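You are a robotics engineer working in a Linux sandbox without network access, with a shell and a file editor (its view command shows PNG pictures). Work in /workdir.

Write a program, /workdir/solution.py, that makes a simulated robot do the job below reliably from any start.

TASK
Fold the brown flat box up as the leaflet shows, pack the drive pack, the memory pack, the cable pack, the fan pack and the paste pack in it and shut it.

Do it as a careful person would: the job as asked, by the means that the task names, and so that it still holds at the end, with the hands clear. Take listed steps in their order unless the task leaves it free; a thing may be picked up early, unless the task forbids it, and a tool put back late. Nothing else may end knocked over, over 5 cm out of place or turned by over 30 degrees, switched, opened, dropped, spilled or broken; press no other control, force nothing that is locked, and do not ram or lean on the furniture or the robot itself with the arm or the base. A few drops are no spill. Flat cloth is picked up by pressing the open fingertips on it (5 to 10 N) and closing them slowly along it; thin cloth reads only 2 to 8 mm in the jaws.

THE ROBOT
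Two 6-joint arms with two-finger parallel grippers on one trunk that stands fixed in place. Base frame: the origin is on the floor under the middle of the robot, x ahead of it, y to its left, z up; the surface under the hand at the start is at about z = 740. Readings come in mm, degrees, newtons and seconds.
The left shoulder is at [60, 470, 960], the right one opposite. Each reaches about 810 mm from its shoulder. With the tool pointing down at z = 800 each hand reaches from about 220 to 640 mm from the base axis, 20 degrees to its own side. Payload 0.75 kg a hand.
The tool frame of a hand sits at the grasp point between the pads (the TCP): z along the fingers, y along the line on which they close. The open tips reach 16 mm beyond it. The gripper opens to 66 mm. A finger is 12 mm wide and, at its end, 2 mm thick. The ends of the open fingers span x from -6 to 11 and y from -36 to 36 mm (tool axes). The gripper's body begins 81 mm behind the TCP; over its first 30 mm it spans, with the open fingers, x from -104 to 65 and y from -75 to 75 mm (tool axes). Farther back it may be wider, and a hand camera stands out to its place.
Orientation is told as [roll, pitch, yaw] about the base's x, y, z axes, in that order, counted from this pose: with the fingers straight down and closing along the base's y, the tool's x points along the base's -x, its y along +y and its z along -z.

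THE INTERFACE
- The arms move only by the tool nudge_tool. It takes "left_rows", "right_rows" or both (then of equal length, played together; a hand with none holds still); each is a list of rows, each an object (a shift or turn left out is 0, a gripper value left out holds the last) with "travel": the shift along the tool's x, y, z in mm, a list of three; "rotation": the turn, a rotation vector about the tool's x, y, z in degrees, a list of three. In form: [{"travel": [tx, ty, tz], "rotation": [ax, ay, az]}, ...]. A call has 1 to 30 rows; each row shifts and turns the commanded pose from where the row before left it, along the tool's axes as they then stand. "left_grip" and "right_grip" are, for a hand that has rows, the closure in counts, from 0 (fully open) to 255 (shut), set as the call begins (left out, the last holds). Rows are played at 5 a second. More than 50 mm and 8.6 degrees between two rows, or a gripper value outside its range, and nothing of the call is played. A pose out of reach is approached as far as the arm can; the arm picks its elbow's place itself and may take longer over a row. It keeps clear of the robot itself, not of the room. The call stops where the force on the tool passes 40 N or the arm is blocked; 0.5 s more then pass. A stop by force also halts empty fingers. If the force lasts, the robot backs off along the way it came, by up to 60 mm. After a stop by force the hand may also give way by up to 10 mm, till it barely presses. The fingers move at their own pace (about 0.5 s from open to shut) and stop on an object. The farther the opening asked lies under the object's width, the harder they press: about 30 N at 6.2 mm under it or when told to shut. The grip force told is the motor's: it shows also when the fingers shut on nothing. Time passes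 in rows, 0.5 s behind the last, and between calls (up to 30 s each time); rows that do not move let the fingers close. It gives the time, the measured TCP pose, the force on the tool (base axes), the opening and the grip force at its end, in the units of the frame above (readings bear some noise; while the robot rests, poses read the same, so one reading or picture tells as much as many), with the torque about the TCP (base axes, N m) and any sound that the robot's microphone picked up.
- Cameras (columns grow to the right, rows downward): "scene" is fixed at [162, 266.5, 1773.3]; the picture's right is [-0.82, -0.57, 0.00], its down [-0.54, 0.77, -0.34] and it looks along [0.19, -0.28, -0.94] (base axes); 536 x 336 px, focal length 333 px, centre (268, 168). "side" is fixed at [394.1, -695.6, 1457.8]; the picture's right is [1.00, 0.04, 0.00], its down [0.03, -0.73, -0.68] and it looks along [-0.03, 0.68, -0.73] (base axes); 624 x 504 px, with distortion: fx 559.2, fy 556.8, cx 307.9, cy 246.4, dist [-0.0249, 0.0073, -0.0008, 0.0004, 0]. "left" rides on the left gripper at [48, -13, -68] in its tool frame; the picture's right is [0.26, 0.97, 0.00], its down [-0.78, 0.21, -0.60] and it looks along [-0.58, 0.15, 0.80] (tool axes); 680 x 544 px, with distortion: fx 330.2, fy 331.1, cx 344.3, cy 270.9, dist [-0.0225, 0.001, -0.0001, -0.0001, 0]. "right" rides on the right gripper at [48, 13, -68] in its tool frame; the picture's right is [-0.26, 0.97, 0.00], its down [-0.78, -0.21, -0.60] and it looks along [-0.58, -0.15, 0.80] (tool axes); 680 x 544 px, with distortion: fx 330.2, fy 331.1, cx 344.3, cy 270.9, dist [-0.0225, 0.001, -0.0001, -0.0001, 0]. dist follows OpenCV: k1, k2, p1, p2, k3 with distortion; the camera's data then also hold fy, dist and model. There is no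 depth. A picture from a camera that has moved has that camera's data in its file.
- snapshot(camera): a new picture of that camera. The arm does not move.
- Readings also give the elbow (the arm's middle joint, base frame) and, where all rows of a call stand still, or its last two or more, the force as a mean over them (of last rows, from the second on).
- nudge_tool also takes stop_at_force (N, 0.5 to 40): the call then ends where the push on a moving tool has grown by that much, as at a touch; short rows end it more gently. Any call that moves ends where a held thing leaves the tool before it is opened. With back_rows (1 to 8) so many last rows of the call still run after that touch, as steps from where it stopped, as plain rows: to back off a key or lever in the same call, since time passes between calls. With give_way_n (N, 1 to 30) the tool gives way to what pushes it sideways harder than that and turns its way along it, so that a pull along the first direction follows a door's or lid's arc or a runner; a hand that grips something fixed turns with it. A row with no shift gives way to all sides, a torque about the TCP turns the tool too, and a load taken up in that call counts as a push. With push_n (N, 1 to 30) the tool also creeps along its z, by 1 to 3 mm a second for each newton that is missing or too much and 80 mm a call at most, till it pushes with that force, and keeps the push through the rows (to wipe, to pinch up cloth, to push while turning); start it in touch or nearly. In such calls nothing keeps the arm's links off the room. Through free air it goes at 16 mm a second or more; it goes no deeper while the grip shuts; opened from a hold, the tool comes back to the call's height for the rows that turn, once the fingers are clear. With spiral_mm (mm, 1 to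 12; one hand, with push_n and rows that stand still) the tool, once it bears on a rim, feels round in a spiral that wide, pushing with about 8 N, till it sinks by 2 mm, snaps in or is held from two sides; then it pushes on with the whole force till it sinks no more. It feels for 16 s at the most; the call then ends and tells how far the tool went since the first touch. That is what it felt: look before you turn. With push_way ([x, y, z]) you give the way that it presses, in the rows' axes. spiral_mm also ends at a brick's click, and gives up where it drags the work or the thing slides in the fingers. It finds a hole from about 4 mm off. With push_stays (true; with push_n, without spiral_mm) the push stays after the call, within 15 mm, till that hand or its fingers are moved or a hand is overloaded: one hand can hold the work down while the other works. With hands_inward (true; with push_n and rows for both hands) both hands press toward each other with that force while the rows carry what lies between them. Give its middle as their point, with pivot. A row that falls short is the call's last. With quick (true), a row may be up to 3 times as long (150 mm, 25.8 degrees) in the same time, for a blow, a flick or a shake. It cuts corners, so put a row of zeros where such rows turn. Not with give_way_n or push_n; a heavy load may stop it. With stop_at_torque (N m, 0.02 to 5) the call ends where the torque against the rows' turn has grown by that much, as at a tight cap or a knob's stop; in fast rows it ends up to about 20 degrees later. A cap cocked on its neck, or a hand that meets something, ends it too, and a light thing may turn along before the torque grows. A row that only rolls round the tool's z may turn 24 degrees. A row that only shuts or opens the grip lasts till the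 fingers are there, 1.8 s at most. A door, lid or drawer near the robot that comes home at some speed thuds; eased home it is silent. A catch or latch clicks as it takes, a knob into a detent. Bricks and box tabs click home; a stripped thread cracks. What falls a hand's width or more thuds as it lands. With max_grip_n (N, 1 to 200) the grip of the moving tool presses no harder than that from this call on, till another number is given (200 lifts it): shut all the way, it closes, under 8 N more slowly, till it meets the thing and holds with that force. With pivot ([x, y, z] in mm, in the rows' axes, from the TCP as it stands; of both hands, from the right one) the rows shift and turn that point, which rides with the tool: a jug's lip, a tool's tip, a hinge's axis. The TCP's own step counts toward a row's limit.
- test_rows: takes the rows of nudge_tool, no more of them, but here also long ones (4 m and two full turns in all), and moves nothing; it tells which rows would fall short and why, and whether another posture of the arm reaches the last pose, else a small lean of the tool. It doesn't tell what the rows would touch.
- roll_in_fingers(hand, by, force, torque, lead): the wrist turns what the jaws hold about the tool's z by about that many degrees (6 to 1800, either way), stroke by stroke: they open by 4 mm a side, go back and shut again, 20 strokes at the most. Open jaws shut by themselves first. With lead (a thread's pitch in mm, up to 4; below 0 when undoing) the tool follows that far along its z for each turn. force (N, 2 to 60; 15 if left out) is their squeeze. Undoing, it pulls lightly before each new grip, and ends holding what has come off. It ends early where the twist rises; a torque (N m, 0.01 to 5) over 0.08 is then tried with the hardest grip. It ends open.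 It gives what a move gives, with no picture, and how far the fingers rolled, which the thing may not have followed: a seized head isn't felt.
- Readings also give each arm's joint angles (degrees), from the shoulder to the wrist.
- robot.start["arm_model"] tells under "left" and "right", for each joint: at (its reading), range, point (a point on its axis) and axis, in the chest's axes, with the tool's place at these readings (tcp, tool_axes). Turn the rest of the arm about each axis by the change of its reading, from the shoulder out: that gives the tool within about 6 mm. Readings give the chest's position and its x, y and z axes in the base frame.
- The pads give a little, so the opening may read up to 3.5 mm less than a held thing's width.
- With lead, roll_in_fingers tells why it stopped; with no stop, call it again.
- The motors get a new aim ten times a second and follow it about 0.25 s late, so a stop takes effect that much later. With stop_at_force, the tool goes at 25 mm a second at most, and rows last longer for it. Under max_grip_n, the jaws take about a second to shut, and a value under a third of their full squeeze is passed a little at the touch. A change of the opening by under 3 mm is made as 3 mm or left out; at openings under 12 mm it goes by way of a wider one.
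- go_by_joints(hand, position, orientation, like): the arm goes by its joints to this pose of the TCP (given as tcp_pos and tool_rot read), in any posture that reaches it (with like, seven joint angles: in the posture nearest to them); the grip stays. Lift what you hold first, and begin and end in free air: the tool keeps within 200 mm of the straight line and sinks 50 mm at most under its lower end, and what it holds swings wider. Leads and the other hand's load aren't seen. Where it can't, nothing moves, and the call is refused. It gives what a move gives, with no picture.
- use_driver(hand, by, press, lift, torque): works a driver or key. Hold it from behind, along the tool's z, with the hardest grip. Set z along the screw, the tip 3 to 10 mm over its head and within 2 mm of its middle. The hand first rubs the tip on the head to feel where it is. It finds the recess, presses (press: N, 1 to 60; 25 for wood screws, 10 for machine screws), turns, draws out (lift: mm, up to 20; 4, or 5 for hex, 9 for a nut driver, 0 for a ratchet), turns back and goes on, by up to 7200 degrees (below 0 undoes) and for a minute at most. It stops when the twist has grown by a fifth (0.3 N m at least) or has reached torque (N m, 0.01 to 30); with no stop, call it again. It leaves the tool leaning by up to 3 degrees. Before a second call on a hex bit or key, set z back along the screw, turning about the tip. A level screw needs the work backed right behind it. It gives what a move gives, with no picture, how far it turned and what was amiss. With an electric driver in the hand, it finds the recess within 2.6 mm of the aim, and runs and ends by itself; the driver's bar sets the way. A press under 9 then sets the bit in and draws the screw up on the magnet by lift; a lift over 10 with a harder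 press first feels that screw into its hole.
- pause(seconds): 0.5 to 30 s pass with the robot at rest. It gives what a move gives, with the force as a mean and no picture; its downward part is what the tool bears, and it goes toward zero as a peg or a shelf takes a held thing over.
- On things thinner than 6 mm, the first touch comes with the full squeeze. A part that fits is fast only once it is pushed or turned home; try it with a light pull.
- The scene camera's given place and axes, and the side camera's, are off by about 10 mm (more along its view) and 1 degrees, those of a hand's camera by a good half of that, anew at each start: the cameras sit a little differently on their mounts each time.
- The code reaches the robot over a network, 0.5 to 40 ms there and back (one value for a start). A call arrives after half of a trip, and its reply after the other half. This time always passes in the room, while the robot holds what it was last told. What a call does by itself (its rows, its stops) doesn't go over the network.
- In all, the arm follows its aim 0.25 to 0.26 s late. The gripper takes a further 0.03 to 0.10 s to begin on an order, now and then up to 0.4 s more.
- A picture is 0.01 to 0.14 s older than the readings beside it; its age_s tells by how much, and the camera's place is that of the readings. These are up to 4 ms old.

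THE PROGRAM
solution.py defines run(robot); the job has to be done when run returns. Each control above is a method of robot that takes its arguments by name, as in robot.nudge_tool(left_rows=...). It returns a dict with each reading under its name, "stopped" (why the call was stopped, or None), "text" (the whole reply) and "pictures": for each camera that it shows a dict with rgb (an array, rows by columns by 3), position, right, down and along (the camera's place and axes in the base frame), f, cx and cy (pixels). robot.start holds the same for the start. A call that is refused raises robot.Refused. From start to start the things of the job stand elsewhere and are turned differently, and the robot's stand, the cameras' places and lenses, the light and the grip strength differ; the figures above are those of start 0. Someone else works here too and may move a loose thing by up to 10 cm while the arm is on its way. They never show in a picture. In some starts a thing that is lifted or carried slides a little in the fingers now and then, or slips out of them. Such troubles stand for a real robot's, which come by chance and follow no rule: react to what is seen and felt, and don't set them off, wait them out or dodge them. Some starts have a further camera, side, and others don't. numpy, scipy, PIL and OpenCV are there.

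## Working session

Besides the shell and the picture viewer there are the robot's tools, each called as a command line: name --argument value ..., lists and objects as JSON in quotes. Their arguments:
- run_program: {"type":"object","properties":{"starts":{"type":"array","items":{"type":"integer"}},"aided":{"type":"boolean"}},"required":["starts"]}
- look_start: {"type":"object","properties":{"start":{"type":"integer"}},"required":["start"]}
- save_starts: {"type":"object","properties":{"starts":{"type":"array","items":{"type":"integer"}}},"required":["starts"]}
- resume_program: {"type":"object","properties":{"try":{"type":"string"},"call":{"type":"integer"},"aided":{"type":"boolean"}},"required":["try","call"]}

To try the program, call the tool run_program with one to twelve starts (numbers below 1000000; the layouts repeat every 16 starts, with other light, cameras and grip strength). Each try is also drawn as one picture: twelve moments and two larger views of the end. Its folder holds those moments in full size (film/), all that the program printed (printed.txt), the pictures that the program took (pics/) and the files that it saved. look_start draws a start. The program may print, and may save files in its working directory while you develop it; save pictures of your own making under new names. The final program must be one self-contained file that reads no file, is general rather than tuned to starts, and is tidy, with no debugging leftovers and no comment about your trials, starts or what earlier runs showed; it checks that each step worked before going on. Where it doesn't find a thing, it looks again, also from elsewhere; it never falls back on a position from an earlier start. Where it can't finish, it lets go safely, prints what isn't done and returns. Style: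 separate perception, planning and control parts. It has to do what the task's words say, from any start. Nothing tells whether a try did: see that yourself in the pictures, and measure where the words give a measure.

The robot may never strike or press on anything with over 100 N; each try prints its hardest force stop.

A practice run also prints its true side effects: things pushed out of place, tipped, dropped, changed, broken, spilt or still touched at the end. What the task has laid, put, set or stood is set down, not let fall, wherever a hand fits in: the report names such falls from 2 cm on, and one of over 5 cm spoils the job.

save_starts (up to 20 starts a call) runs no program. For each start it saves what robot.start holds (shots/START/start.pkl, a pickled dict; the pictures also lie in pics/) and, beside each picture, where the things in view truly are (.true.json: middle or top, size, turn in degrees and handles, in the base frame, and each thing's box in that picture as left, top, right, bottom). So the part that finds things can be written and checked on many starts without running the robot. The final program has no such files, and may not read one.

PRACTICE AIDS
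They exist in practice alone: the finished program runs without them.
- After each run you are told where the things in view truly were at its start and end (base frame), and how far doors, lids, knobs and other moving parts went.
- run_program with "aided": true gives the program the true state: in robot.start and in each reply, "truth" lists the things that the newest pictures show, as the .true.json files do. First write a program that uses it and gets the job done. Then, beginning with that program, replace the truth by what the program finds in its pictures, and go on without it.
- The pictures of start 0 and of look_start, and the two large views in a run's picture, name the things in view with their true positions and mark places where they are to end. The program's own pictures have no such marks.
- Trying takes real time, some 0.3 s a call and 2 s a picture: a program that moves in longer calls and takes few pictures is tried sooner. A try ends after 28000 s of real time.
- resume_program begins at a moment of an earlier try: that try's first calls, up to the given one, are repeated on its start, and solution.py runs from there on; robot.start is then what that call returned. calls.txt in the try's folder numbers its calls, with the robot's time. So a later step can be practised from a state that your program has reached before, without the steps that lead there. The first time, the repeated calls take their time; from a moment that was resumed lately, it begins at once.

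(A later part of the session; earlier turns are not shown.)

```bash
cd /workdir && cat src/c_steps.py
```

```text
# ---- plans for the folding steps

TIPPED = 50.0                     # how far the blank is tipped over a pinned panel
# Tipping it by a finger under its edge: its angle, the hand's tilt, the finger's depth and its push.
REGRIP = [(3.5, 9, 13, 2), (4, 9, 13, 5), (13, 12, 14, 5), (24, 20, 18, 4), (36, 27, 24, 2.5), (TIPPED - 2, 30, 26, 2)]
# A crease springs back to about two thirds of these angles. The flap is left short, so that it grips the front wall.
OVERFOLD = {"side": 138.0, "front ear": 146.0, "back ear": 160.0, "wing": 138.0, "flap": 108.0}
FLATTEN = 143.0
LEANS = range(-30, 31, 10)


def offsets(name):
    return [along for along in (0, -28, 28, -55, 55) if abs(along) < HALF_WIDTH[kind(name)]]


def working_hands(plans):
    """The hands that may hold while one of these plans is worked."""
    return sorted({other_hand(plan.hand) for plan in plans})


def far_side(scene):
    return "side+" if cos(scene.place[2]) > 0 else "side-"


def plan_tipping(scene, name):
    """Pin this flat side, tip the blank up over it by the edge of its twin, then pinch the twin and set it down."""
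    space = Space(scene, without=family(twin(name)))
    pivot = space.hinge(name) @ turn(Z, 180)
    length = LENGTH[kind(name)]
    span = np.linalg.norm((space.hinge(twin(name)) - pivot)[:3, 3])
    plans = []
    for hand, along, lean, flip in itertools.product(HANDS, offsets(name), range(-20, 21, 10), (1, -1)):
        scoop = Scoop(along, lean, flip)
        poses = [scoop.at(pivot, span + length + 7, 0, above) for above in (75, 0)]
        poses += [scoop.at(pivot, span + length, angle, 0, tilt) for angle, tilt in ((TIPPED - 4, 6), (TIPPED, 30))]
        poses += [scoop.at(pivot @ rigid(X * span), length - 25, 90, above, 0, 0) for above in (0, 70)]
        stiff = abs(np.dot(unit((poses[1][:3, 3] - SHOULDER[hand]) * [1, 1, 0]), pivot[:3, 0]))
        plans.append(Plan(hand, poses, 0.5 * abs(lean) + 0.04 * abs(along) + 15 * stiff, scoop=scoop, span=span))
    plans = space.fitting(plans)
    raised = Space(scene, pivot @ turn(Y, -TIPPED - 4) @ inverse(pivot) @ space.frame, {name: TIPPED + 4})
    points = [apply(pivot, (-22, along, CARD / 2)) for along in offsets(name)]
    spots = [(point, 0.1 * abs(apply(inverse(space.frame), point)[1] - 30)) for point in points]
    return paired(plans, raised.fitting(pressing_plans(working_hands(plans), spots)),
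                  lambda plan, hold: 0.15 * abs(apply(inverse(pivot), hold.point)[1] - plan.scoop.along))


def plan_sweep(scene, name):
    """Fold a side over with one finger, the other hand pressing beside it."""
    space = Space(scene, without=family(name))
    hinge, length = space.hinge(name), LENGTH[kind(name)]
    plans = []
    for hand, along, lean, flip in itertools.product(HANDS, offsets(name), LEANS, (1, -1)):
        scoop = Scoop(along, lean, flip)
        poses = [scoop.at(hinge, length + beyond, angle, above) for beyond, angle, above in
                 ((6, 0, 75), (6, 0, 0), (0, 45, 0), (-12, 90, 0), (-12, 138, 0), (-4, 50, 50))]
        plans.append(Plan(hand, poses, 0.3 * abs(lean) + 0.04 * abs(along), scoop=scoop))
    plans = space.fitting(plans)
    spots = [(apply(hinge, (-depth, along, CARD / 2)), 0.08 * depth) for depth in (65, 90, 115) for along in range(-60, 61, 30)]
    return paired(plans, Space(scene).fitting(pressing_plans(working_hands(plans), spots)),
                  lambda plan, hold: 0.1 * abs(apply(inverse(hinge), hold.point)[1] - plan.scoop.along))


def plan_ear(scene, name):
    """Sweep an ear inward with the shut fingers, the other hand holding its side."""
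    side = PANELS[name][0]
    space = Space(scene, without=[name, side])
    corner, first = np.sign(SLABS[name].mean(0) * [1, 1, 0]), max(space.angles[name] - 15, 0)
    wanted = space.frame[:3, :3] @ unit(corner * [-1, 1, 0]) * 0.27
    plans = []
    for hand, (lean, way), heading in itertools.product(
            HANDS, [(0, 0)] + list(itertools.product((15, 28), range(0, 360, 30))), range(0, 360, 90)):
        top = np.array([sin(lean) * cos(way), sin(lean) * sin(way), cos(lean)])
        if np.dot(top, wanted) >= 0:
            axes = facing(np.zeros(3), -top, heading + heading_of(space.frame) + 45)[:3, :3]
            start, end = against_ear(space, name, first, axes, 8), against_ear(space, name, 76, axes)
            sweep = [against_ear(space, name, angle, axes) for angle in (50, 100, OVERFOLD[kind(name)])]
            plans.append(Plan(hand, [moved(start, Z * 65), start, *sweep, moved(end, Z * 65)],
                              30 * np.linalg.norm(top[:2] - wanted[:2]), 0.0, axes=axes, first=first))
    plans, whole = space.fitting(plans), Space(scene)
    return paired(plans, whole.fitting(pinching_plans(working_hands(plans), whole, [side, "front"])))


LIFT = 45.0                       # how far the box is lifted for a finger to get under it
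RIDGE = rigid((-3.0, 0.0, 55.0))                  # from the front wall's crease to its top, when it stands
# The inner finger's way: radius and angle about the crease, then about the ridge with the hand's tilt and opening.
FRONT_SWEEP = [(88, 22), (88, 45), (88, 70), (90, 90)]
ROLL = [(37, 118, 40, 25), (38, 150, 40, 50), (38, 180, 32, 50), (37, 208, 15, 39), (36, 225, 2, 31)]


def plan_front(scene):
    """Get under the front panels while the other hand lifts the box, raise them and roll them over."""
    space = Space(scene, without=family("front") + ["front ear+", "front ear-"])
    hinge = space.hinge("front")
    plans = []
    for hand, along, lean, flip in itertools.product(HANDS, (0, -25, 25), range(-20, 21, 10), (1, -1)):
        scoop = Scoop(along, lean, flip, -1)
        poses = [scoop.at(hinge, 135, 0, above, 40, 0) for above in (75, 8)] + [scoop.at(hinge, 88, 70, 0, 40, 0)]
        poses += [scoop.at(hinge @ RIDGE, radius, angle, 0, *grip) for radius, angle, *grip in ROLL[1::3]]
        poses += [scoop.at(hinge, 14, 100, above, 0, 12) for above in (0, 70)]
        plans.append(Plan(hand, poses, 0.4 * abs(lean) + 0.05 * abs(along), 20.0, scoop=scoop))
    plans, whole = space.fitting(plans), Space(scene)
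    return paired(plans, whole.fitting(pinching_plans(working_hands(plans), whole, ("side+", "side-"))))


TIPPING = {"wing": (45.0, 22.0), "flap": (16.0, 26.0)}     # the tray's tilt, and the angle at which the panel is pinched
BITE = 27.0                       # how far a panel goes in between the fingers


def tipped(space, name, share=1.0):
    """The box's frame when it is tipped over its far edge, so that a wing or the flap leaves the table."""
    if name == "flap":
        reach = FLAP_V + WALL_V + CARD / 2
    else:
        reach = WING_U + max(SIDE_U + CARD / 2, WING_U + LENGTH["wing"] * cos(space.angles[twin(name)]))
    hinge = space.hinge(name)
    return turn(hinge[:3, 1], -share * TIPPING[kind(name)][0], apply(hinge, (-reach, 0, -CARD / 2))) @ space.frame


def pinching_panel(space, name, scoop, angle, share=0.0):
    """The pose that has a wing or the flap in its fingers, folded by this angle, with the box tipped by that share."""
    hinge = tipped(space, name, share) @ inverse(space.frame) @ space.hinge(name)
    return scoop.at(hinge, LENGTH[kind(name)] - BITE, angle, 0, 90 - angle, 0)


def on_edge(space, name, scoop, angle, above=0.0):
    """The pose in which the shut fingers, leaning over the lid, lie on the edge of a wing."""
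    underside = Scoop(scoop.along, scoop.lean, scoop.flip, -1)
    return underside.at(space.hinge(name), LENGTH[kind(name)], angle, above, -42, 14) @ rigid(Z * 12)


def front_holds(scene, plans, later=lambda pinch: []):
    """The pinches on the front wall that go with these plans, and from which the hand can also take some later poses."""
    whole, bare = Space(scene), Space(scene, without=list(PANELS))
    holds = whole.fitting(pinching_plans(working_hands(plans), whole, ["front"], 20 if scene.packed else 30))
    for hold in holds:
        poses = later(hold.poses[0])
        hold.room = min(hold.room, ROOMY, *(bare.room(hold.hand, pose, 20.0) for pose in poses))
        hold.poses += poses
    return [hold for hold in holds if hold.room > 0]


def plan_lid_panel(scene, name):
    """Pinch a wing or the flap while the other hand tips the tray, set its crease down and fold it over."""
    space, plans = Space(scene, None, {"back": 0, "lid": 0}, without=[name]), []
    for hand, along, lean, flip in itertools.product(HANDS, offsets(name), LEANS, (1, -1)):
        scoop = Scoop(along, lean, flip)
        pinch = pinching_panel(space, name, scoop, TIPPING[kind(name)][1], 1.0)
        poses = [backed(pinch, 65), pinch] + [pinching_panel(space, name, scoop, angle) for angle in (90, OVERFOLD[kind(name)])]
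        if name != "flap":
            poses += [on_edge(space, name, scoop, angle, above) for angle, above in ((80, 30), (FLATTEN, 0))]
        plans.append(Plan(hand, poses, 0.3 * abs(lean) + 0.04 * abs(along), 20.0, scoop=scoop, start_opening=WIDEST))
    plans, tipping = space.fitting(plans), tipped(space, name) @ inverse(space.frame)
    return paired(plans, front_holds(scene, plans, lambda pinch: [tipping @ pinch]))


def plan_flattening(scene, name):
    """Press a standing wing over by its edge, the other hand holding the front wall."""
    space, plans = Space(scene, without=[name]), []
    for hand, along, lean, flip in itertools.product(HANDS, offsets(name), LEANS, (1, -1)):
        scoop = Scoop(along, lean, flip)
        poses = [on_edge(space, name, scoop, angle, above) for angle, above in ((80, 45), (80, 0), (FLATTEN, 0))]
        plans.append(Plan(hand, poses, 0.3 * abs(lean) + 0.04 * abs(along), 0.0, scoop=scoop))
    plans = space.fitting(plans)
    return paired(plans, front_holds(scene, plans))


# The way of the fingertips on the lid's outer face: the back wall's angle, the lid's, and how far from its crease.
RAISING = [(16, 4, 135), (35, 8, 125), (55, 9, 115), (75, 9, 110), (88, 12, 105)]
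CLOSING = [(60, 9, 96), (78, 10, 94), (90, 14, 92), (90, 30, 90), (90, 44, 88), (90, 54, 86)]
AJAR = (90, 64, 85)
TUCKING = [(67, 96), (68, 102), (70, 104), (72, 104), (75, 104), (79, 104)]       # the lid's angle and the flap's
STRADDLE = 45.0                   # the opening that takes the lid's front corner
LID_CREASE = np.array([0.0, WALL_V, 55.0])


def on_ridge(pinch, frame):
    """From a pinch on the front wall, the pose that stands on its top and leans out of the lid's way."""
    tip = apply(pinch, TIP)
    return moved(turn(frame[:3, 0], 38, tip) @ pinch, Z * (TABLE + 58 - tip[2]))


def lid_panels(frame, back, lid, flap=0.0):
    return fold(frame, {**dict.fromkeys(CREASES, 0.0), "back": back, "lid": lid, "flap": flap})


def on_lid(frame, axes, back, lid, radius, along=0.0):
    """The pose with the fingertips on the lid's outer face, and the way in which they push it."""
    panel = lid_panels(frame, back, lid)["lid"]
    reach = ((STICK[:4] - TIP) @ axes.T @ panel[:3, 2]).max()
    return rigid(apply(panel, (along, LID_V + radius, -reach)) - axes @ TIP, axes), panel[:3, 2]


def under_lid(frame, axes, beyond):
    """The pose with the fingertips low over the table, so far beyond the end of the flat lid."""
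    return rigid(apply(frame, (0, FLAP_V + beyond, 15)) - axes @ TIP, axes)


def on_flap(lid, flap, radius=25.0):
    """A point on the flap's outer face, in the box's frame."""
    return apply(lid_panels(np.eye(4), 90, lid, flap)["flap"], (0, FLAP_V + radius, 0))


def astride_lid(frame, scoop, lid, point):
    """The pose with one fingertip at this point before the flap and the other on the lid."""
    below = np.dot(LID_CREASE - point, (0, cos(lid), sin(lid))) + CARD / 2
    tilt = math.degrees(math.asin(below / STRADDLE)) - (90 - lid)
    axes = rotation(X * tilt) @ aligned(rotation(Y * scoop.lean) @ -Z, -Y * scoop.flip)
    return frame @ rigid(point + X * scoop.along + Z * 4.5 * abs(sin(scoop.lean)) - axes @ scoop.contact(STRADDLE), axes)


def behind_box(frame, axes, along):
    """The pose with the shut fingertips on the table and the fingers against the back wall."""
    corners = (STICK - TIP) @ axes.T @ frame[:3, :3]
    height = -corners[:, 2].min()
    reach = -corners[corners[:, 2] + height < 58, 1].min()
    return rigid(apply(frame, (along, WALL_V + reach, height)) - axes @ TIP, axes)


def plan_tuck(scene, plan):
    """How the holding hand takes the lid over from the pushing hand, which then backs the box."""
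    frame = scene.frame
    pusher, hand = on_lid(frame, plan.axes, *AJAR)[0], plan.hold.hand
    space, tucks = Space(scene, without=list(PANELS)), []
    for along, lean, flip in itertools.product((0, -25, 25, -45, 45), LEANS, (1, -1)):
        scoop = Scoop(along, lean, flip)
        poses = [astride_lid(frame, scoop, lid, on_flap(lid, flap)) for lid, flap in ((66, 55), (79, 110))]
        poses += [astride_lid(frame, scoop, 91, np.array([0, -WALL_V, 64]))]
        tucks.append(Plan(hand, [plan.hold.poses[-1], *poses], 0.2 * abs(lean) + 0.05 * abs(along), STRADDLE, scoop=scoop))
    tuck = space.best(tucks, balls(plan.hand, pusher, solve(plan.hand, pusher), 0.0)[FINGERS:])
    if tuck is None:
        return None
    stops = []
    for tilt, lean in itertools.product((4, 12), LEANS):
        upright = frame[:3, :3] @ rotation(Y * lean) @ (0, -sin(tilt), -cos(tilt))
        stop = behind_box(frame, aligned(upright, plan.axes[:, 1]), tuck.scoop.along)
        stops.append(Plan(plan.hand, [pusher, moved(stop, Z * 70), stop], 0.2 * abs(lean) + 0.3 * tilt, 0.0))
    tuck.stop = space.best(stops, tuck.balls[len(tuck.balls) // 4:])
    return tuck.stop and tuck


def behind_lid(frame, axes):
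    """Two poses by which the shut fingers come in behind the half-raised lid."""
    near = on_lid(frame, axes, 34, 4, 100)[0]
    return [moved(near, frame[:3, 1] * 55 + Z * 25), near]


def pushing_plans(space, way):
    """The fitting plans for shut fingers that lean toward the tray and follow way(axes)."""
    plans = []
    for hand, tilt, swing, roll in itertools.product(HANDS, (36, 46), range(-45, 46, 15), (0, 90, 180, 270)):
        axes = space.frame[:3, :3] @ rotation(Z * swing) @ aligned((0, -sin(tilt), -cos(tilt)), X) @ rotation(Z * roll)
        plans.append(Plan(hand, way(axes), 0.15 * abs(swing) + 0.3 * (46 - tilt), 0.0, axes=axes))
    return space.fitting(plans)


def plan_raising(scene):
    """One hand gets under the lid while the other tips the tray, and raises it with the back wall."""
    space = Space(scene, without=family("back"))
    frame, tipping = space.frame, tipped(space, "flap") @ inverse(space.frame)

    def way(axes):
        start = under_lid(frame, axes, 50)
        return [moved(start, Z * 70), start, *(on_lid(frame, axes, *step)[0] for step in RAISING[2::2]), behind_lid(frame, axes)[0]]

    plans = pushing_plans(space, way)
    return paired(plans, front_holds(scene, plans, lambda pinch: [tipping @ pinch]))


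def plan_shutting(scene):
    """One hand pushes the lid over while the other holds the tray, and then tucks the flap in."""
    space = Space(scene, without=family("back"))
    frame = space.frame
    plans = pushing_plans(space, lambda axes: behind_lid(frame, axes) + [on_lid(frame, axes, *CLOSING[2])[0]])
    plans = [plan for plan in plans if space.room(plan.hand, on_lid(frame, plan.axes, *AJAR)[0], 0.0) > 0]
    holds = front_holds(scene, plans, lambda pinch: [on_ridge(pinch, frame), backed(on_ridge(pinch, frame), 50)])
    for _ in range(4):
        plan = paired(plans, holds)
        if plan is None:
            return None
        plan.tuck = plan_tuck(scene, plan)
        if plan.tuck is not None:
            return plan
        plans.remove(plan)
    return None


def box_way(start, end):
    """The moves that take the box from one place to another, bit by bit."""
    change = np.array([end[0] - start[0], end[1] - start[1], wrap(end[2] - start[2])])
    parts = 2 + int(abs(change[2]) // 15)
    return [box_frame(*(start + change * part / parts)) @ inverse(box_frame(*start)) for part in range(parts + 1)]


def plan_carry(scene, place):
    """Take the box by a standing wall and draw it to this place."""
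    space, plans = Space(scene), []
    for plan in space.fitting(pinching_plans(HANDS, space, ("side+", "side-", "front"), 22 if scene.packed else 30)):
        way = [move @ plan.poses[0] for move in box_way(scene.place, place)]
        plans.append(Plan(plan.hand, [*way, moved(way[-1], Z * 70)], plan.penalty + ROOMY - plan.room, PINCH, hold=plan))
    return Space(scene, without=list(PANELS)).best(plans)


def plan_slide(scene, place):
    """Press on the floor and draw the box to this place. The fingers grip the card only while nearly upright."""
    space, start = Space(scene), scene.place
    change = np.array([place[0] - start[0], place[1] - start[1], wrap(place[2] - start[2])])
    frames = box_way(start, place)
    plans = []
    for hand, u, v, lean, heading in itertools.product(HANDS, (0, -35, 35), (0, -30, 30), (0, 12, 20), range(0, 360, 45)):
        point = apply(space.frame, (u, v, CARD + 4.5 * sin(lean)))
        back = rotation(Z * -change[2] / 2) @ unit((SHOULDER[hand] - point) * [1, 1, 0])
        level = np.array([cos(heading), sin(heading), 0])
        if lean == 0 or abs(np.dot(level, back)) > 0.7:
            pose = facing(point, -Z * cos(lean) - level * np.sign(np.dot(level, back)) * sin(lean), heading)
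            poses = [moved(pose, Z * 75), *(frame @ pose for frame in frames), moved(frames[-1] @ pose, Z * 75)]
            plans.append(Plan(hand, poses, 0.4 * lean + 0.04 * math.hypot(u, v)))
    fitting = [plan for plan in plans if space.fits(Plan(plan.hand, plan.poses[:2]))]
    return Space(scene, without=list(PANELS)).best(fitting)


# ---- plans for the packs

LOOKING = 105.0                   # from how far above a pack or its slot a hand looks at it


def around_pack(name, lean, flip, cant=0.0):
    """The tool's pose in a pack's frame with the pack between its fingertips; leaning keeps the pads flat on it."""
    axes = rotation(Y * cant) @ aligned(rotation(X * lean) @ -Z, X * flip)
    height = 9.5 + 3 * abs(sin(lean)) + PACKS[name][0] / 2 * abs(sin(cant))
    return rigid(Z * height - axes @ (TIP - 5 * Z), axes)


def turned_alike(name, frame):
    """The frames in which a pack would lie just the same."""
    return [frame @ turn(Z, yaw) for yaw in range(0, 360, 90 if PACKS[name][0] == PACKS[name][1] else 180)]


def room_in_tray(frame, pose, opening):
    """How far the fingers stay from the tray's walls; outside the tray they have room enough."""
    corners = apply(inverse(frame) @ pose, STICK + np.sign(STICK) * Y * opening / 2)
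    if np.abs(corners[0, :2]).max() > 104:
        return ROOMY
    u, v, _ = corners[corners[:, 2] < 56].T
    return min(105 - np.abs(u).max(), v.min() + 80, 88 - v.max())


def plan_setting(space, name, hand, held, targets):
    """Set a held pack down in one of these frames."""
    plans = []
    for frame in (frame for target in targets for frame in turned_alike(name, target)):
        pose = frame @ held
        room = room_in_tray(space.frame, pose, PACKS[name][0] + 6)
        if room > 0:
            plans.append(Plan(hand, [moved(pose, Z * LOOKING), pose], max(4 - room, 0), None, frame=frame))
    return space.best(plans)


def plan_picking(scene, name, targets, hands=HANDS):
    """Take a pack so that the same hand can set it down in one of these frames."""
    space, plans = Space(scene, without=[name]), []
    for hand, frame, lean, cant, spare in itertools.product(
            hands, turned_alike(name, scene.loose[name]), range(-40, 41, 10), (0, -12, 12), (20, 10)):
        pose = frame @ around_pack(name, lean, 1, cant)
        held = moved(around_pack(name, lean, 1), Z * PACKS[name][0] / 2 * abs(sin(cant)))
        look = moved(pose, Z * LOOKING) @ rigid(X * 20)
        plans.append(Plan(hand, [look, moved(pose, Z * 40), pose], 0.15 * abs(lean) + abs(cant) + 20 - spare,
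                          min(PACKS[name][0] + spare, WIDEST), held=held, lean=lean))
    best, settings = None, {}
    for plan in sorted(plans, key=lambda plan: plan.penalty):
        if best is not None and 2 * ROOMY - plan.penalty <= best.worth:
            break
        if space.fits(plan):
            if (plan.hand, plan.lean) not in settings:
                settings[plan.hand, plan.lean] = plan_setting(space, name, plan.hand, plan.held, targets)
            setting = settings[plan.hand, plan.lean]
            if setting is not None and (best is None or plan.score + setting.score > best.worth):
                best, plan.worth = plan, plan.score + setting.score
    return best


def footprints(scene, places):
    """Where the box covers the table at these places and on its way between them."""
    flat = np.vstack([apply(pose, SURFACE[name]) for name, pose in scene.panels.items()])
    points = [flat]
    for start, end in zip([scene.place, *places], places):
        there = box_frame(*start) @ inverse(scene.frame)
        points += [apply(move @ there, flat) for move in box_way(start, end)]
    return cKDTree(np.vstack(points)[:, :2])


def clearance(points, name, frame):
    return points.query(apply(frame, pack_points(name))[:, :2])[0].min()


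def free_spots(scene, name, places):
    """Frames on the bare table where a pack is out of the way of the box at these places, the nearest first."""
    box, here = footprints(scene, places), scene.loose[name][:3, 3]
    things, bare = cKDTree(scene.obstacles([name])[:, :2]), cKDTree(scene.bare)
    spots = []
    for hand, x, y in itertools.product(HANDS, range(270, 640, 25), range(0, 560, 25)):
        point = np.array([x, -y * MIRROR[hand], TABLE])
        way = point - SHOULDER[hand]
        frame = box_frame(*point[:2], math.degrees(math.atan2(way[1], way[0])) + 90)
        if 250 < np.linalg.norm(way[:2]) < 600 and clearance(box, name, frame) > 45 and clearance(things, name, frame) > 32:
            around = apply(frame, pack_points(name) * [1.5, 1.3, 0])[:, :2]
            spots.append((np.linalg.norm(point - here) + 1000 * np.mean(bare.query(around)[0] > 6), frame))
    return [frame for _, frame in sorted(spots, key=by_score)]


# ---- where the box should lie, and what is to be done to it next

HOME = np.array([418.0, -45.0, 7.0])              # here both arms reach all round it, if its lid points to the left
SIDES = ("side+", "side-")


def mirrored(scene, place):
    """A place meant for a box whose lid points to the left, for the box as it really lies."""
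    x, y, yaw = place
    return np.array([x, y, yaw] if cos(scene.place[2]) > 0 else [x, -y, 180 - yaw], float)


def crowding(scene, place):
    """How far the box would reach into the leaflet or under the robot's stand at this place."""
    points = np.vstack([apply(pose, EDGES[name][0]) for name, pose in fold(box_frame(*place), scene.angles).items()])
    depth = PLATFORM_X + 12 - points[:, 0].min()
    if scene.leaflet is not None:
        x, y, _ = apply(inverse(scene.leaflet), points).T
        depth = max(depth, np.minimum(x + 6, 216 - np.abs(y)).max())
    return max(depth, 0.0)


def distance_between(first, second):
    return math.hypot(*(first[:2] - second[:2])) + 3 * abs(wrap(first[2] - second[2]))


def choose_place(scene, planners, enough, near, shunned):
    """A place near the given one where the box is clear of the room and these planners all do well."""
    grid = itertools.product((400, 418, 436), (-120, -95, -70, -45, -20, 5, 30), (-28, -21, -14, -7, 0, 7, 14, 21, 28))
    costs = []
    for place in (mirrored(scene, place) for place in grid):
        if all(distance_between(place, other) > 35 for other in shunned):
            costs.append((0.04 * distance_between(place, near) + 0.5 * crowding(scene, place), place))
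    best, best_score = None, -np.inf
    for cost, place in sorted(costs, key=by_score)[:70]:
        if enough - cost <= best_score:
            break
        score = enough - cost
        for planner, angles in planners:
            supposed = scene.supposing(place, angles)
            supposed.loose = {}
            plan = planner(supposed)
            score = min(score, -np.inf if plan is None else plan.worth - cost)
            if score <= best_score:
                break
        else:
            best, best_score = place, score
    return best


def viewing_pose(space, hand, target):
    """A pose from which a hand's camera looks at this point, from the side of its shoulder."""
    plans = []
    for swing, distance, height in itertools.product((0, -22, 22, -44, 44), (190, 235, 150), (165, 210, 260)):
        way = rotation(Z * swing) @ unit((target - SHOULDER[hand]) * [1, 1, 0])
        pose = facing(target - way * distance + Z * height, way * 0.12 - Z, math.degrees(math.atan2(way[1], way[0])))
        plans.append(Plan(hand, [pose], 0.1 * abs(swing) + 0.05 * abs(distance - 190) + 0.06 * (height - 165)))
    best = space.best(plans)
    return parked(hand) if best is None else best.poses[0]


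def way_out(hand, pose):
    """Poses by which a hand leaves the box: back along its fingers, then up, as far as it can reach."""
    back = backed(pose, 35)
    poses = [back, moved(back, Z * max(20.0, TABLE + 150 - back[2, 3]))]
    return [pose] + [later for later in poses if solve(hand, later) is not None]


class Step:
    """Something to be done to the box: how it is planned, and the name of the job's method that does it."""

    def __init__(self, scene, title, planner, action, name=None, enough=16.0, doubtful=None):
        self.title, self.action, self.enough = title, action, enough
        self.arguments = () if name is None else (name,)
        self.planner = lambda scene: planner(scene, *self.arguments)
        self.doubtful = doubtful or self.arguments            # the creases that may stand anyhow afterward
        # What the box is moved for, if it must be: planners with the angles that they meet, their worth, a place.
        self.wishes = [(self.planner, {})], enough + 6, scene.place if enough < 10 else mirrored(scene, HOME)


def next_fold(scene, locked):
    """The next step in folding the box up, by how its panels stand; None when it is ready to be packed."""
    angles, far = scene.angles, far_side(scene)
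    if not locked:
        if angles[twin(far)] < 14:
            step = Step(scene, "bending the sides", plan_tipping, "tip", far, 6.0, SIDES)
            step.wishes[0].extend((functools.partial(plan_sweep, name=name), {far: 23, twin(far): 48}) for name in SIDES)
            return step
        for name in (far, twin(far)):
            if angles[name] < 70:
                return Step(scene, "raising " + name, plan_sweep, "sweep", name, 5.0)
    for name, least in (("front ear+", 62), ("front ear-", 62), ("back ear+", 85), ("back ear-", 85)):
        if angles[name] < least and angles["back"] < 30 and (kind(name) == "back ear" or not locked):
            return Step(scene, "folding " + name, plan_ear, "fold_ear", name, 18.0)
    if not locked:
        return Step(scene, "rolling the front wall", plan_front, "fold_front", doubtful=list(LOCKED))
    if angles["back"] < 30:
        for name, least in (("flap", 40), ("wing+", 68), ("wing-", 68)):
            if angles[name] < least:
                return Step(scene, "folding " + name, plan_lid_panel, "fold_lid_panel", name)
            if name != "flap" and angles[name] < 86:
                return Step(scene, "pressing " + name, plan_flattening, "flatten_again", name)
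        return Step(scene, "raising the lid", plan_raising, "raise_lid", doubtful=list(SHUT))
    return None


def shutting_step(scene):
    return Step(scene, "shutting the lid", plan_shutting, "shut_lid", doubtful=list(SHUT))


def is_shut(scene):
    """Whether the lid's front edge lies down on the front wall, with the flap inside."""
    poses = fold(np.eye(4), scene.angles)
    edge, tip = apply(poses["lid"], (0, FLAP_V, 0)), apply(poses["flap"], (0, FLAP_V + LENGTH["flap"], 0))
    return edge[2] < 66 and tip[1] > -WALL_V
```

```bash
cd /workdir && cat src/e_job.py src/f_fold.py
```

```text
# ============================================================ the job

HOLDING = 21.0                    # N with which one hand holds the box down
DRAWING = 9.0                     # N with which it presses to draw the box along
PINNING = 18.0                    # N with which it pins a flat panel
EDGE_PUSH = 7.0                   # N on the edge of a flat panel, so that the fingertip takes it along
PACK_GRIP = 15.0                  # N with which a pack is held
SETTING = 5.0                     # s for which a crease is held over, to take its set


class Job:
    def __init__(self, robot):
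        self.scene = Scene(robot.start)
        self.arms = Arms(robot, self.scene)
        self.first_picture = Picture("scene", robot.start["pictures"]["scene"])
        self.locked = False                           # whether the front wall's tabs are home
        self.tries = collections.Counter()
        self.doubtful = ()                            # the creases that the current step works on

    # ---- looking

    def calibrate(self):
        """Find the blank, and learn the arms' and cameras' errors by looking at it from several poses."""
        scene, arms = self.scene, self.arms
        for hand in HANDS:
            arms.swing(hand, parked(hand))
        overview = arms.picture("scene")
        scene.expect_place(HOME)
        score, place = search_box(scene, overview, range(0, 360, 3))
        if score < 0.35:
            raise Failed("the flat box was not found")
        scene.expect_place(place, 25.0, 4.0)
        scene.learn_tones([overview])
        scene.fit(overview)
        scene.leaflet = max((search_leaflet(scene, picture) for picture in (overview, self.first_picture)), key=by_score)[1]
        middle = apply(scene.frame, (0, 70, 0)) * [0.5, 0.5, 1] + [205, 0, 0]
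        views = [((-70, -210, 190), (0.15, 0.2), 50), ((-50, -130, 120), (0.1, 0.6), -10),
                 ((40, -150, 110), (0.5, 0.5), -70), ((60, -220, 160), (0.0, 0.1), 120),
                 ((20, -140, 130), (0.3, 0.35), 175), ((0, -200, 170), (0.45, 0.1), 85)]
        pictures = {hand: [] for hand in HANDS}
        for offset, lean, heading in views:
            poses = {hand: facing(middle + np.multiply(offset, [1, sign, 1]), (lean[0], lean[1] * sign, -1), heading * sign)
                     for hand, sign in MIRROR.items()}
            poses = {hand: pose for hand, pose in poses.items() if Space(scene).room(hand, pose) > 0}
            if poses:
                arms.travel(poses)
            for hand in poses:
                pictures[hand].append(arms.picture(hand))
        for hand in HANDS:
            scene.assume(scene.CAMERA[hand], *measure_mount(hand, pictures[hand], scene.mount[hand]))
            scene.learn_tones(pictures[hand])
        for pair in itertools.zip_longest(*pictures.values()):
            for picture in filter(None, pair):
                scene.fit(picture)
        scene.fit(overview)
        scene.leaflet = max((search_leaflet(scene, picture) for picture in (overview, self.first_picture)), key=by_score)[1]
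        for hand in HANDS:
            arms[hand].rest_here()
        pictures = [self.first_picture, overview, *self.look_around(0)]
        scene.bare = bare_table(scene, pictures)
        self.find_packs(PACKS, pictures)

    def look_around(self, turn_number):
        """Pictures of the table on both sides of the box, from one of several places."""
        x, y, heading = ((265, 400, 0), (300, 300, 35), (330, 480, -45), (430, 330, -150))[turn_number % 4]
        self.arms.travel({hand: facing((x, -sign * y, TABLE + 250), -Z, -sign * heading) for hand, sign in MIRROR.items()},
                         openings=dict.fromkeys(HANDS, WIDEST))
        return [self.arms.picture(camera) for camera in (*HANDS, "scene")]

    def find_packs(self, names, pictures):
        """Note where these packs lie, as far as the pictures show them."""
        for name in names:
            score, frame = max((search_pack(self.scene, picture, name) for picture in pictures), key=by_score)
            log('find', name, round(score, 2), place_of(frame))  # DEV
            if score > 0.42:
                self.scene.loose[name] = frame

    def look_at_box(self, *cameras):
        """Refresh the box's place from these cameras."""
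        self.scene.expect_place()
        pictures = [self.arms.picture(camera) for camera in cameras]
        for picture in pictures:
            self.scene.fit(picture)
        return pictures

    def survey(self, doubtful=()):
        """Look the box over with all cameras; the creases named may stand at any angle."""
        scene, arms = self.scene, self.arms
        on_lid = any(name in family("back") for name in doubtful)
        target = apply(scene.frame, (0, 150 if on_lid else 0, 0))
        arms.travel({hand: viewing_pose(Space(scene), hand, target) for hand in HANDS}, openings=dict.fromkeys(HANDS, WIDEST))
        pictures = [arms.picture(camera) for camera in (*HANDS, "scene")]
        SURVEY(self, pictures, doubtful)  # DEV
        return pictures

    # ---- working with one hand while the other holds the box down

    def pinch(self, hand, thick=False):
        """Shut the fingers, and make sure that they have card between them."""
        width = self.arms.grip(hand, 0, rows=2)
        if not (5.5 < width < 11.5 if thick else 0.8 < width < 5.0):
            raise Failed(f"the {hand} hand's fingers closed to {width} mm")

    def take_hold(self, hold, press=HOLDING):
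        """From above its place, press a hand on the box, or take a wall between its fingers and press that down."""
        arms, hand = self.arms, hold.hand
        spot = self.scene.frame @ inverse(hold.frame) @ hold.poses[0]
        arms[hand].contact = TIP
        if hold.wall is None:
            arms.move({hand: moved(spot, Z * 6)}, free=True)
            arms.settle(hand, within=2.0)
            arms.press(hand, spot, press)
        else:
            arms.move({hand: [moved(spot, Z * 50), spot]}, 15.0, free=True)
            arms.settle(hand, within=2.0)
            self.pinch(hand, hold.wall == "front")
            if press:
                arms.move({hand: spot}, 4.0, {hand: -Z * press})

    def take_up(self, plan, press=HOLDING):
        """Bring both hands over their places, look, and take hold of the box."""
        scene, hold = self.scene, plan.hold
        log(plan.hand, 'room', plan.room, 'pen', plan.penalty, 'hold', hold.wall, hold.room, hold.penalty)  # DEV
        hold.frame = scene.frame
        self.arms.travel({plan.hand: plan.poses[0], hold.hand: hold.poses[1]},
                         openings={plan.hand: getattr(plan, "start_opening", plan.opening), hold.hand: hold.opening})
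        pictures = self.look_at_box(*HANDS)
        NOTE(self, 'above', pictures)  # DEV
        self.take_hold(hold, press)
        pictures = self.look_at_box(plan.hand)
        NOTE(self, 'held', pictures)  # DEV

    def work(self, plan, steps, step=6.0, **options):
        """Lead the working hand through these (pose, force)."""
        poses, forces = zip(*steps)
        self.arms.move({plan.hand: list(poses)}, step, {plan.hand: forces}, **options)

    def lift_off(self, hand, opening=None):
        self.arms.move({hand: moved(self.arms[hand].goal, Z * 1)}, forces={hand: NO_FORCE})
        if opening is not None:
            self.arms.grip(hand, opening)
        self.arms.move({hand: moved(self.arms[hand].goal, Z * 72)})

    def let_go(self, plan, last):
        """Lift the working hand to this pose, and the holding hand off the box."""
        self.work(plan, [(last, NO_FORCE)], 20.0)
        self.lift_off(plan.hold.hand, plan.hold.wall and PINCH)

    def carry_box(self, place):
        """Draw the box over the table to this place, by a standing wall."""
        scene, arms = self.scene, self.arms
        plan = required(plan_carry(scene, place))
        hand, plan.hold.frame = plan.hand, scene.frame
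        log('carry', hand, plan.hold.wall, scene.place, '->', np.array(place), plan.room, plan.penalty)  # DEV
        arms.travel({hand: plan.hold.poses[1], other_hand(hand): parked(other_hand(hand))}, openings={hand: PINCH})
        self.look_at_box(hand)
        self.take_hold(plan.hold, 0)
        start = arms[hand].goal
        way = [move @ start for move in box_way(scene.place, place)]
        arms.move({hand: [moved(pose, Z * 4) for pose in way] + way[-1:]}, 12.0, free=True)
        arms.settle(hand, within=3.0)
        frame = arms[hand].pose @ inverse(start) @ scene.frame
        self.lift_off(hand, PINCH)
        scene.expect_place(place_of(frame))

    def slide_box(self, place):
        """Draw the box over the table toward this place, with the fingertips pressed on its floor."""
        scene, arms = self.scene, self.arms
        plan = required(plan_slide(scene, place))
        hand = plan.hand
        log('slide', hand, scene.place, '->', np.array(place), plan.room)  # DEV
        arms.travel({hand: plan.poses[0], other_hand(hand): parked(other_hand(hand))}, openings={hand: WIDEST})
        arms[hand].contact = TIP
        arms.move({hand: moved(plan.poses[1], Z * 6)}, free=True)
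        arms.press(hand, plan.poses[1], DRAWING)
        start = arms[hand].pose
        way = plan.poses[-2][:3, 3] - plan.poses[1][:3, 3]
        drag = 0.6 * DRAWING * way / max(np.linalg.norm(way), 25.0) - Z * DRAWING
        arms.move({hand: plan.poses[2:-1]}, 8.0, {hand: drag})
        end = arms[hand].pose
        arms[hand].goal = moved(arms[hand].goal, (end - arms[hand].goal)[:3, 3] * [1, 1, 0])
        self.lift_off(hand)
        frame = end @ inverse(start) @ scene.frame
        scene.expect_place(place_of(frame))

    # ---- folding

    def tip(self, plan, name):
        """Give the two flat sides their first bend."""
        scene, arms = self.scene, self.arms
        self.take_up(plan, PINNING)
        hand, scoop, length = plan.hand, plan.scoop, LENGTH[kind(name)]
        pivot, reach = Space(scene).hinge(name) @ turn(Z, 180), plan.span + length
        arms[hand].contact = scoop.contact()
        arms.move({hand: scoop.at(pivot, reach + 8, 0, 8)}, free=True)
        arms.settle(hand, within=1.5)
        self.work(plan, [(scoop.at(pivot, reach + 7, 0), -Z * 4)], 4.0)
        self.work(plan, [(scoop.at(pivot, reach - 1, 0), hinge_force(pivot, 0, push) - Z * 4) for push in (2, EDGE_PUSH)], 2.0)
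        N('pushed', plan, pivot)  # DEV
        for angles in ((8, 16, 24, 32, 39, 46), (39, 32, 24, 16)):
            self.work(plan, [(scoop.at(pivot, reach - 1, angle), hinge_force(pivot, angle, EDGE_PUSH, 1.5))
                             for angle in angles], 12.0)
            N('tipped', plan, pivot)  # DEV
        self.work(plan, [(scoop.at(pivot, reach + beyond, angle, above, 9), NO_FORCE)
                         for beyond, angle, above in ((-1, 15, 0), (14, 12, 0), (12, 0, 2))], 12.0)
        N('out', plan, pivot)  # DEV
        self.work(plan, [(scoop.at(pivot, reach, angle, 0, tilt) @ rigid(Z * depth), hinge_force(pivot, -tilt, push))
                         for angle, tilt, depth, push in REGRIP], 10.0)
        arms.wait(2.0)
        N('again', plan, pivot)  # DEV
        self.pinch_fold(plan, scoop.at(pivot, reach - 25, TIPPED - 4, 0, 30, 0), pivot @ rigid(X * plan.span), length)
        scene.expect_angle(name, 23, 8)
        scene.expect_angle(twin(name), 48, 8)

    def pinch_fold(self, plan, pinch, hinge, length):
        """Shut the fingers on a raised panel, take the other hand away, and stand the panel upright on its crease."""
        arms, hand = self.arms, plan.hand
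        arms[hand].contact = TIP
        self.work(plan, [(pinch, NO_FORCE)], 9.0, openings={hand: 0})
        N('pinched', plan, hinge)  # DEV
        self.pinch(hand)
        self.lift_off(plan.hold.hand, plan.hold.wall and PINCH)
        self.work(plan, [(plan.scoop.at(hinge, length - 25, 90, above, tilt, 0), -Z * press)
                         for above, tilt, press in ((14, 12, 0), (0, 0, 5))], 10.0)
        arms.wait(1.5)
        N('down', plan, hinge)  # DEV
        self.work(plan, [(plan.scoop.at(hinge, length - 22, 72, 0, 12, 0), NO_FORCE)], 8.0)
        arms.grip(hand, PINCH)
        arms.move({hand: moved(backed(arms[hand].goal, 35), Z * 40)})

    def fold_lid_panel(self, plan, name):
        """Tip the tray by its front wall, pinch a wing or the flap in the air, set it down and fold it over."""
        scene, arms = self.scene, self.arms
        self.take_up(plan, 0)
        hand, holder, first = plan.hand, plan.hold.hand, TIPPING[kind(name)][1]
        space = Space(scene, angles={"back": 0, "lid": 0})
        grasp = inverse(space.frame) @ arms[holder].goal
        arms[hand].contact = TIP
        arms.move({holder: [tipped(space, name, share) @ grasp for share in (0.25, 0.5, 0.75, 1.0)]}, 15.0, free=True)
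        pinch = pinching_panel(space, name, plan.scoop, first, 1.0)
        N('tipped', plan, space.hinge(name))  # DEV
        arms.move({hand: pinch}, 15.0, free=True)
        N('round', plan, space.hinge(name))  # DEV
        self.pinch(hand)
        shares = (0.75, 0.5, 0.25, 0.0)
        arms.move({holder: [tipped(space, name, share) @ grasp for share in shares],
                   hand: [pinching_panel(space, name, plan.scoop, 90 + share * (first - 90), share) for share in shares]}, 15.0)
        N('down', plan, space.hinge(name))  # DEV
        self.work(plan, [(pinching_panel(space, name, plan.scoop, angle), -Z * 4)
                         for angle in np.linspace(90, OVERFOLD[kind(name)], 5)[1:]], 10.0)
        arms.wait(SETTING / 2)
        N('over', plan, space.hinge(name))  # DEV
        self.work(plan, [(pinching_panel(space, name, plan.scoop, angle), NO_FORCE) for angle in (105, 90)], 15.0)
        arms.grip(hand, 34)
        if name == "flap":
            self.let_go(plan, backed(arms[hand].goal, 60))
            scene.expect_angle(name, 62, 8)
        else:
            arms.move({hand: backed(arms[hand].goal, 50)})
            self.flatten(plan, name)

    def flatten_again(self, plan, name):
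        self.take_up(plan, 0)
        self.flatten(plan, name)

    def flatten(self, plan, name):
        """Press a standing wing over by its edge; the steep push keeps the box from sliding."""
        arms, hand, space = self.arms, plan.hand, Space(self.scene, angles={"back": 0, "lid": 0})
        axes = space.hinge(name)[:3, :3]
        arms.move({hand: [on_edge(space, name, plan.scoop, 80, above) for above in (30, 5)]}, free=True, openings={hand: 0})
        self.work(plan, [(on_edge(space, name, plan.scoop, angle), axes @ (-inward, 0, -down)) for angle, inward, down in
                         ((82, 0, 14), (82, 0, 14), (95, 6, 17), (112, 5, 13), (130, 3, 10), (FLATTEN, 1, 9))], 4.0)
        arms.wait(SETTING)
        N('flat', plan, space.hinge(name))  # DEV
        self.work(plan, [(on_edge(space, name, plan.scoop, angle, above), NO_FORCE) for angle, above in ((130, 4), (105, 10))], 12.0)
        self.let_go(plan, on_edge(space, name, plan.scoop, 90, 50))
        self.scene.expect_angle(name, 93, 6)

    def sweep(self, plan, name):
        """Fold a panel over whose edge is off the table."""
        scene, arms = self.scene, self.arms
        self.take_up(plan)
        hinge, length = Space(scene).hinge(name), LENGTH[kind(name)]
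        scoop, end = plan.scoop, OVERFOLD[kind(name)]
        arms[plan.hand].contact = scoop.contact()
        start = max(scene.angles[name] - 25, 0)
        arms.move({plan.hand: [scoop.at(hinge, length + 10, start, 40), scoop.at(hinge, length + 10, start, 4)]}, free=True)
        self.work(plan, [(scoop.at(hinge, length + 2, start), -Z * 2)]
                  + [(scoop.at(hinge, length - inset, angle), hinge_force(hinge, angle, push, 2 + angle / 32))
                     for inset, angle, push in ((6, 25, 3), (12, 55, 0), (12, 85, 0), (12, 112, 0), (12, end, 0))
                     if angle > start])
        arms.wait(SETTING)
        N('over', plan, hinge)  # DEV
        self.work(plan, [(scoop.at(hinge, length + beyond, angle), NO_FORCE) for beyond, angle in ((-12, 100), (-4, 50))], 10.0)
        self.let_go(plan, scoop.at(hinge, length - 4, 50, 50))
        scene.expect_angle(name, 82, 6)

    def fold_ear(self, plan, name):
        scene = self.scene
        self.take_up(plan, 8.0)
        space = Space(scene, angles={PANELS[name][0]: 88})
        hinge = hinge_frame(space.panels[PANELS[name][0]], name)
        self.arms[plan.hand].contact = TIP
        start = against_ear(space, name, plan.first, plan.axes, 8)
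        self.arms.move({plan.hand: [moved(start, Z * 65), start]}, free=True)
        self.work(plan, [(against_ear(space, name, angle, plan.axes), hinge_force(hinge, angle, 0, angle / 90))
                         for angle in np.linspace(plan.first, OVERFOLD[kind(name)], 8)], 8.0)
        self.arms.wait(SETTING)
        N('ear', plan, hinge)  # DEV
        self.work(plan, [(against_ear(space, name, angle, plan.axes), NO_FORCE) for angle in (125, 100, 76)], 12.0)
        self.let_go(plan, moved(against_ear(space, name, 76, plan.axes), Z * 65))
        scene.expect_angle(name, 90, 6)

    def fold_front(self, plan):
        scene, arms = self.scene, self.arms
        self.take_up(plan, 0)
        hand, holder, scoop = plan.hand, plan.hold.hand, plan.scoop
        hinge, down = hinge_frame(scene.frame, "front"), arms[holder].goal
        arms[hand].contact = scoop.contact(0)
        arms.move({holder: moved(down, Z * LIFT), hand: scoop.at(hinge, 135, 0, 8, 40, 0)}, 15.0, openings={hand: 0})
        N('lifted', plan, hinge)  # DEV
        arms.move({hand: scoop.at(hinge, 94, 0, 8, 40, 0)}, 10.0)
        N('under', plan, hinge)  # DEV
        arms.move({holder: down, hand: scoop.at(hinge, *FRONT_SWEEP[0], 0, 40, 0)}, 5.0,
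                  {hand: hinge_force(hinge, 60, 0, 3)})
        arms.move({holder: down}, forces={holder: -Z * 15})
        N('down', plan, hinge)  # DEV
        self.work(plan, [(scoop.at(hinge, radius, angle, 0, 40, 0), hinge_force(hinge, angle, 0, 3))
                         for radius, angle in FRONT_SWEEP[1:]], 8.0)
        N('up', plan, hinge)  # DEV
        for radius, angle, tilt, opening in ROLL:
            arms[hand].contact = scoop.contact(opening)
            self.work(plan, [(scoop.at(hinge @ RIDGE, radius, angle, 0, tilt, opening),
                              hinge_force(hinge, min(angle, 180), 0, 6))], 5.0, openings={hand: opening})
            N('roll', plan, hinge @ RIDGE)  # DEV
        arms[hand].contact = TIP
        self.lock_front(plan, hinge)

    def lock_front(self, plan, hinge):
        """Squeeze the rolled wall together, and push its inner half down till the tabs click."""
        scene, arms, hand = self.scene, self.arms, plan.hand

        def astride(inward, height):
            return plan.scoop.at(hinge @ rigid(X * -inward), height, 90, 0, 0, 0)

        arms.heard = ""
        self.work(plan, [(astride(9, 4), -Z * 9)], 4.0, openings={hand: 28})
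        N('low', plan, hinge)  # DEV
        self.work(plan, [(astride(5, 9), NO_FORCE)], 4.0, openings={hand: 0})
        if arms.grip(hand, 0, rows=2) > 11:
            self.work(plan, [(astride(5, 11), Z * 8)], 4.0)
        N('shut', plan, hinge)  # DEV
        shut = arms[hand].pose
        self.work(plan, [(shut, NO_FORCE)], max_grip_n=8)
        self.work(plan, [(moved(shut, Z * -2), -Z * 20)] * 6)
        N('dragged', plan, hinge)  # DEV
        self.work(plan, [(arms[hand].pose, NO_FORCE)], openings={hand: 26})
        top = moved(shut, Z * (TABLE + 55 - apply(shut, TIP)[2]))
        self.work(plan, [(moved(top, Z * 14), NO_FORCE)], 20.0, max_grip_n=200)
        N('over', plan, hinge)  # DEV
        if arms.heard.count("click") < 2:
            arms.grip(hand, 0)
            self.work(plan, [(top, -Z * 12)] + [(top, -Z * 24)] * 4, 8.0)
            N('pressed', plan, hinge)  # DEV
        self.let_go(plan, moved(top, Z * 30))
        self.locked = arms.heard.count("click") >= 2
        for name, angle in LOCKED.items():
            scene.expect_angle(name, angle, 1.5)

    # ---- the lid

    def push_lid(self, plan, frame, way, newtons, step):
        poses = [on_lid(frame, plan.axes, *station) for station in way]
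        self.work(plan, [(pose, newtons * inward) for pose, inward in poses], step)

    def raise_lid(self, plan):
        """Tip the tray, get under the lid's end, and fold the back wall up with it."""
        scene, arms = self.scene, self.arms
        self.take_up(plan, 0)
        hand, holder = plan.hand, plan.hold.hand
        frame, down = scene.frame, arms[holder].goal
        arms[hand].contact = TIP
        arms.move({holder: tipped(Space(scene), "flap") @ inverse(frame) @ down, hand: under_lid(frame, plan.axes, 50)}, 12.0)
        T('tipped')  # DEV
        arms.move({hand: under_lid(frame, plan.axes, -24)}, 12.0)
        T('under')  # DEV
        arms.move({holder: down, hand: on_lid(frame, plan.axes, *RAISING[0])[0]}, 8.0)
        self.push_lid(plan, frame, RAISING[1:], 3, 15.0)
        arms.wait(2.0)
        T('raised')  # DEV
        self.push_lid(plan, frame, [(70, 8, 100), (44, 6, 98)], 0, 15.0)
        self.let_go(plan, behind_lid(frame, plan.axes)[0])
        scene.expect_angle("back", 51, 6)
        scene.expect_angle("lid", 4, 6)

    def shut_lid(self, plan):
        """Push the lid over till it stands ajar, with the other hand standing on the front wall; then tuck the flap in."""
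        scene, arms = self.scene, self.arms
        self.take_up(plan, 0)
        hand, holder = plan.hand, plan.hold.hand
        frame, down, ridge = scene.frame, arms[holder].goal, on_ridge(arms[holder].pose, scene.frame)
        arms[hand].contact = TIP
        arms.grip(holder, 24)
        arms.move({holder: [moved(down, Z * 45), moved(ridge, Z * 14)], hand: behind_lid(frame, plan.axes)}, 15.0, free=True)
        arms.grip(holder, 0)
        arms.move({holder: moved(ridge, Z * 5)}, free=True)
        arms.settle(holder, within=1.5)
        arms.press(holder, ridge, 14)
        T('ridge'); S(holder)  # DEV
        self.push_lid(plan, frame, CLOSING, 4, 10.0)
        T('close'); S(hand)  # DEV
        arms.move({holder: moved(ridge, Z * 1)}, forces={holder: NO_FORCE})
        arms.move({holder: backed(moved(ridge, Z * 8), 50)})
        self.push_lid(plan, frame, [AJAR], 4, 8.0)
        T('ajar'); S(hand)  # DEV
        self.tuck_flap(plan, frame)
        for name, angle in SHUT.items():
            scene.expect_angle(name, angle, 3)

    def tuck_flap(self, plan, frame):
        """One hand straddles the lid's front corner and bends the flap in, while the other backs the box."""
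        arms, hand, tuck = self.arms, plan.hand, plan.tuck
        tucker, stop = arms[tuck.hand], tuck.stop.poses[-1]
        backward = frame[:3, 1]

        def astride(lid, point, back=0.0, down=0.0):
            return astride_lid(frame, tuck.scoop, lid, np.asarray(point, float)), backward * back - Z * down

        first = astride(66, on_flap(66, 45))[0]
        tucker.contact = tuck.scoop.contact(STRADDLE)
        clear = moved(tucker.goal, Z * 65)
        arms.move({tuck.hand: [clear, *joint_path(tuck.hand, clear, moved(first, Z * 30), 4), moved(first, Z * 8)]},
                  free=True, openings={tuck.hand: STRADDLE})
        arms.settle(tuck.hand, within=1.5)
        self.work(tuck, [astride(66, on_flap(66, 45), 0, 1)], 4.0)
        T('astride'); S(tuck.hand, tucker.contact)  # DEV
        behind = moved(stop, backward * 12)
        arms.move({hand: [backed(arms[hand].goal, 30), moved(behind, Z * 70), moved(behind, Z * 7)]},
                  forces={hand: NO_FORCE}, free=True)
        arms.move({hand: moved(stop, Z * 7)}, 6.0, free=True)
        arms.settle(hand, within=1.5)
        arms.press(hand, stop, 14)
        T('stop'); S(hand)  # DEV
        frame = moved(frame, backward * (np.dot(apply(arms[hand].pose, TIP) - apply(stop, TIP), backward) - 4))
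        self.work(tuck, [astride(66, on_flap(66, flap), back, 2) for flap, back in ((70, 0), (85, 1.5))], 4.0)
        extra = 0.0
        for lid, flap in TUCKING:
            pose, force = astride(lid, on_flap(lid, flap), 1.5, 3)
            self.work(tuck, [(moved(pose, backward * extra), force)], 4.0)
            short = np.dot(apply(pose, tucker.contact) - apply(tucker.pose, tucker.contact), backward)
            extra = np.clip(extra + 0.7 * short, -4, 14)
            T('tuck %.0f' % extra)  # DEV
        self.work(tuck, [astride(lid, (0, -WALL_V, 65), 0, down) for lid, down in ((83, 3), (91, 6), (91, 15), (91, 15))], 4.0)
        T('tucked')  # DEV
        self.lift_off(tuck.hand)
        arms.move({hand: moved(stop, Z * 1)}, forces={hand: NO_FORCE})
        arms.move({hand: [moved(behind, Z * 8), moved(behind, Z * 90)]})
```

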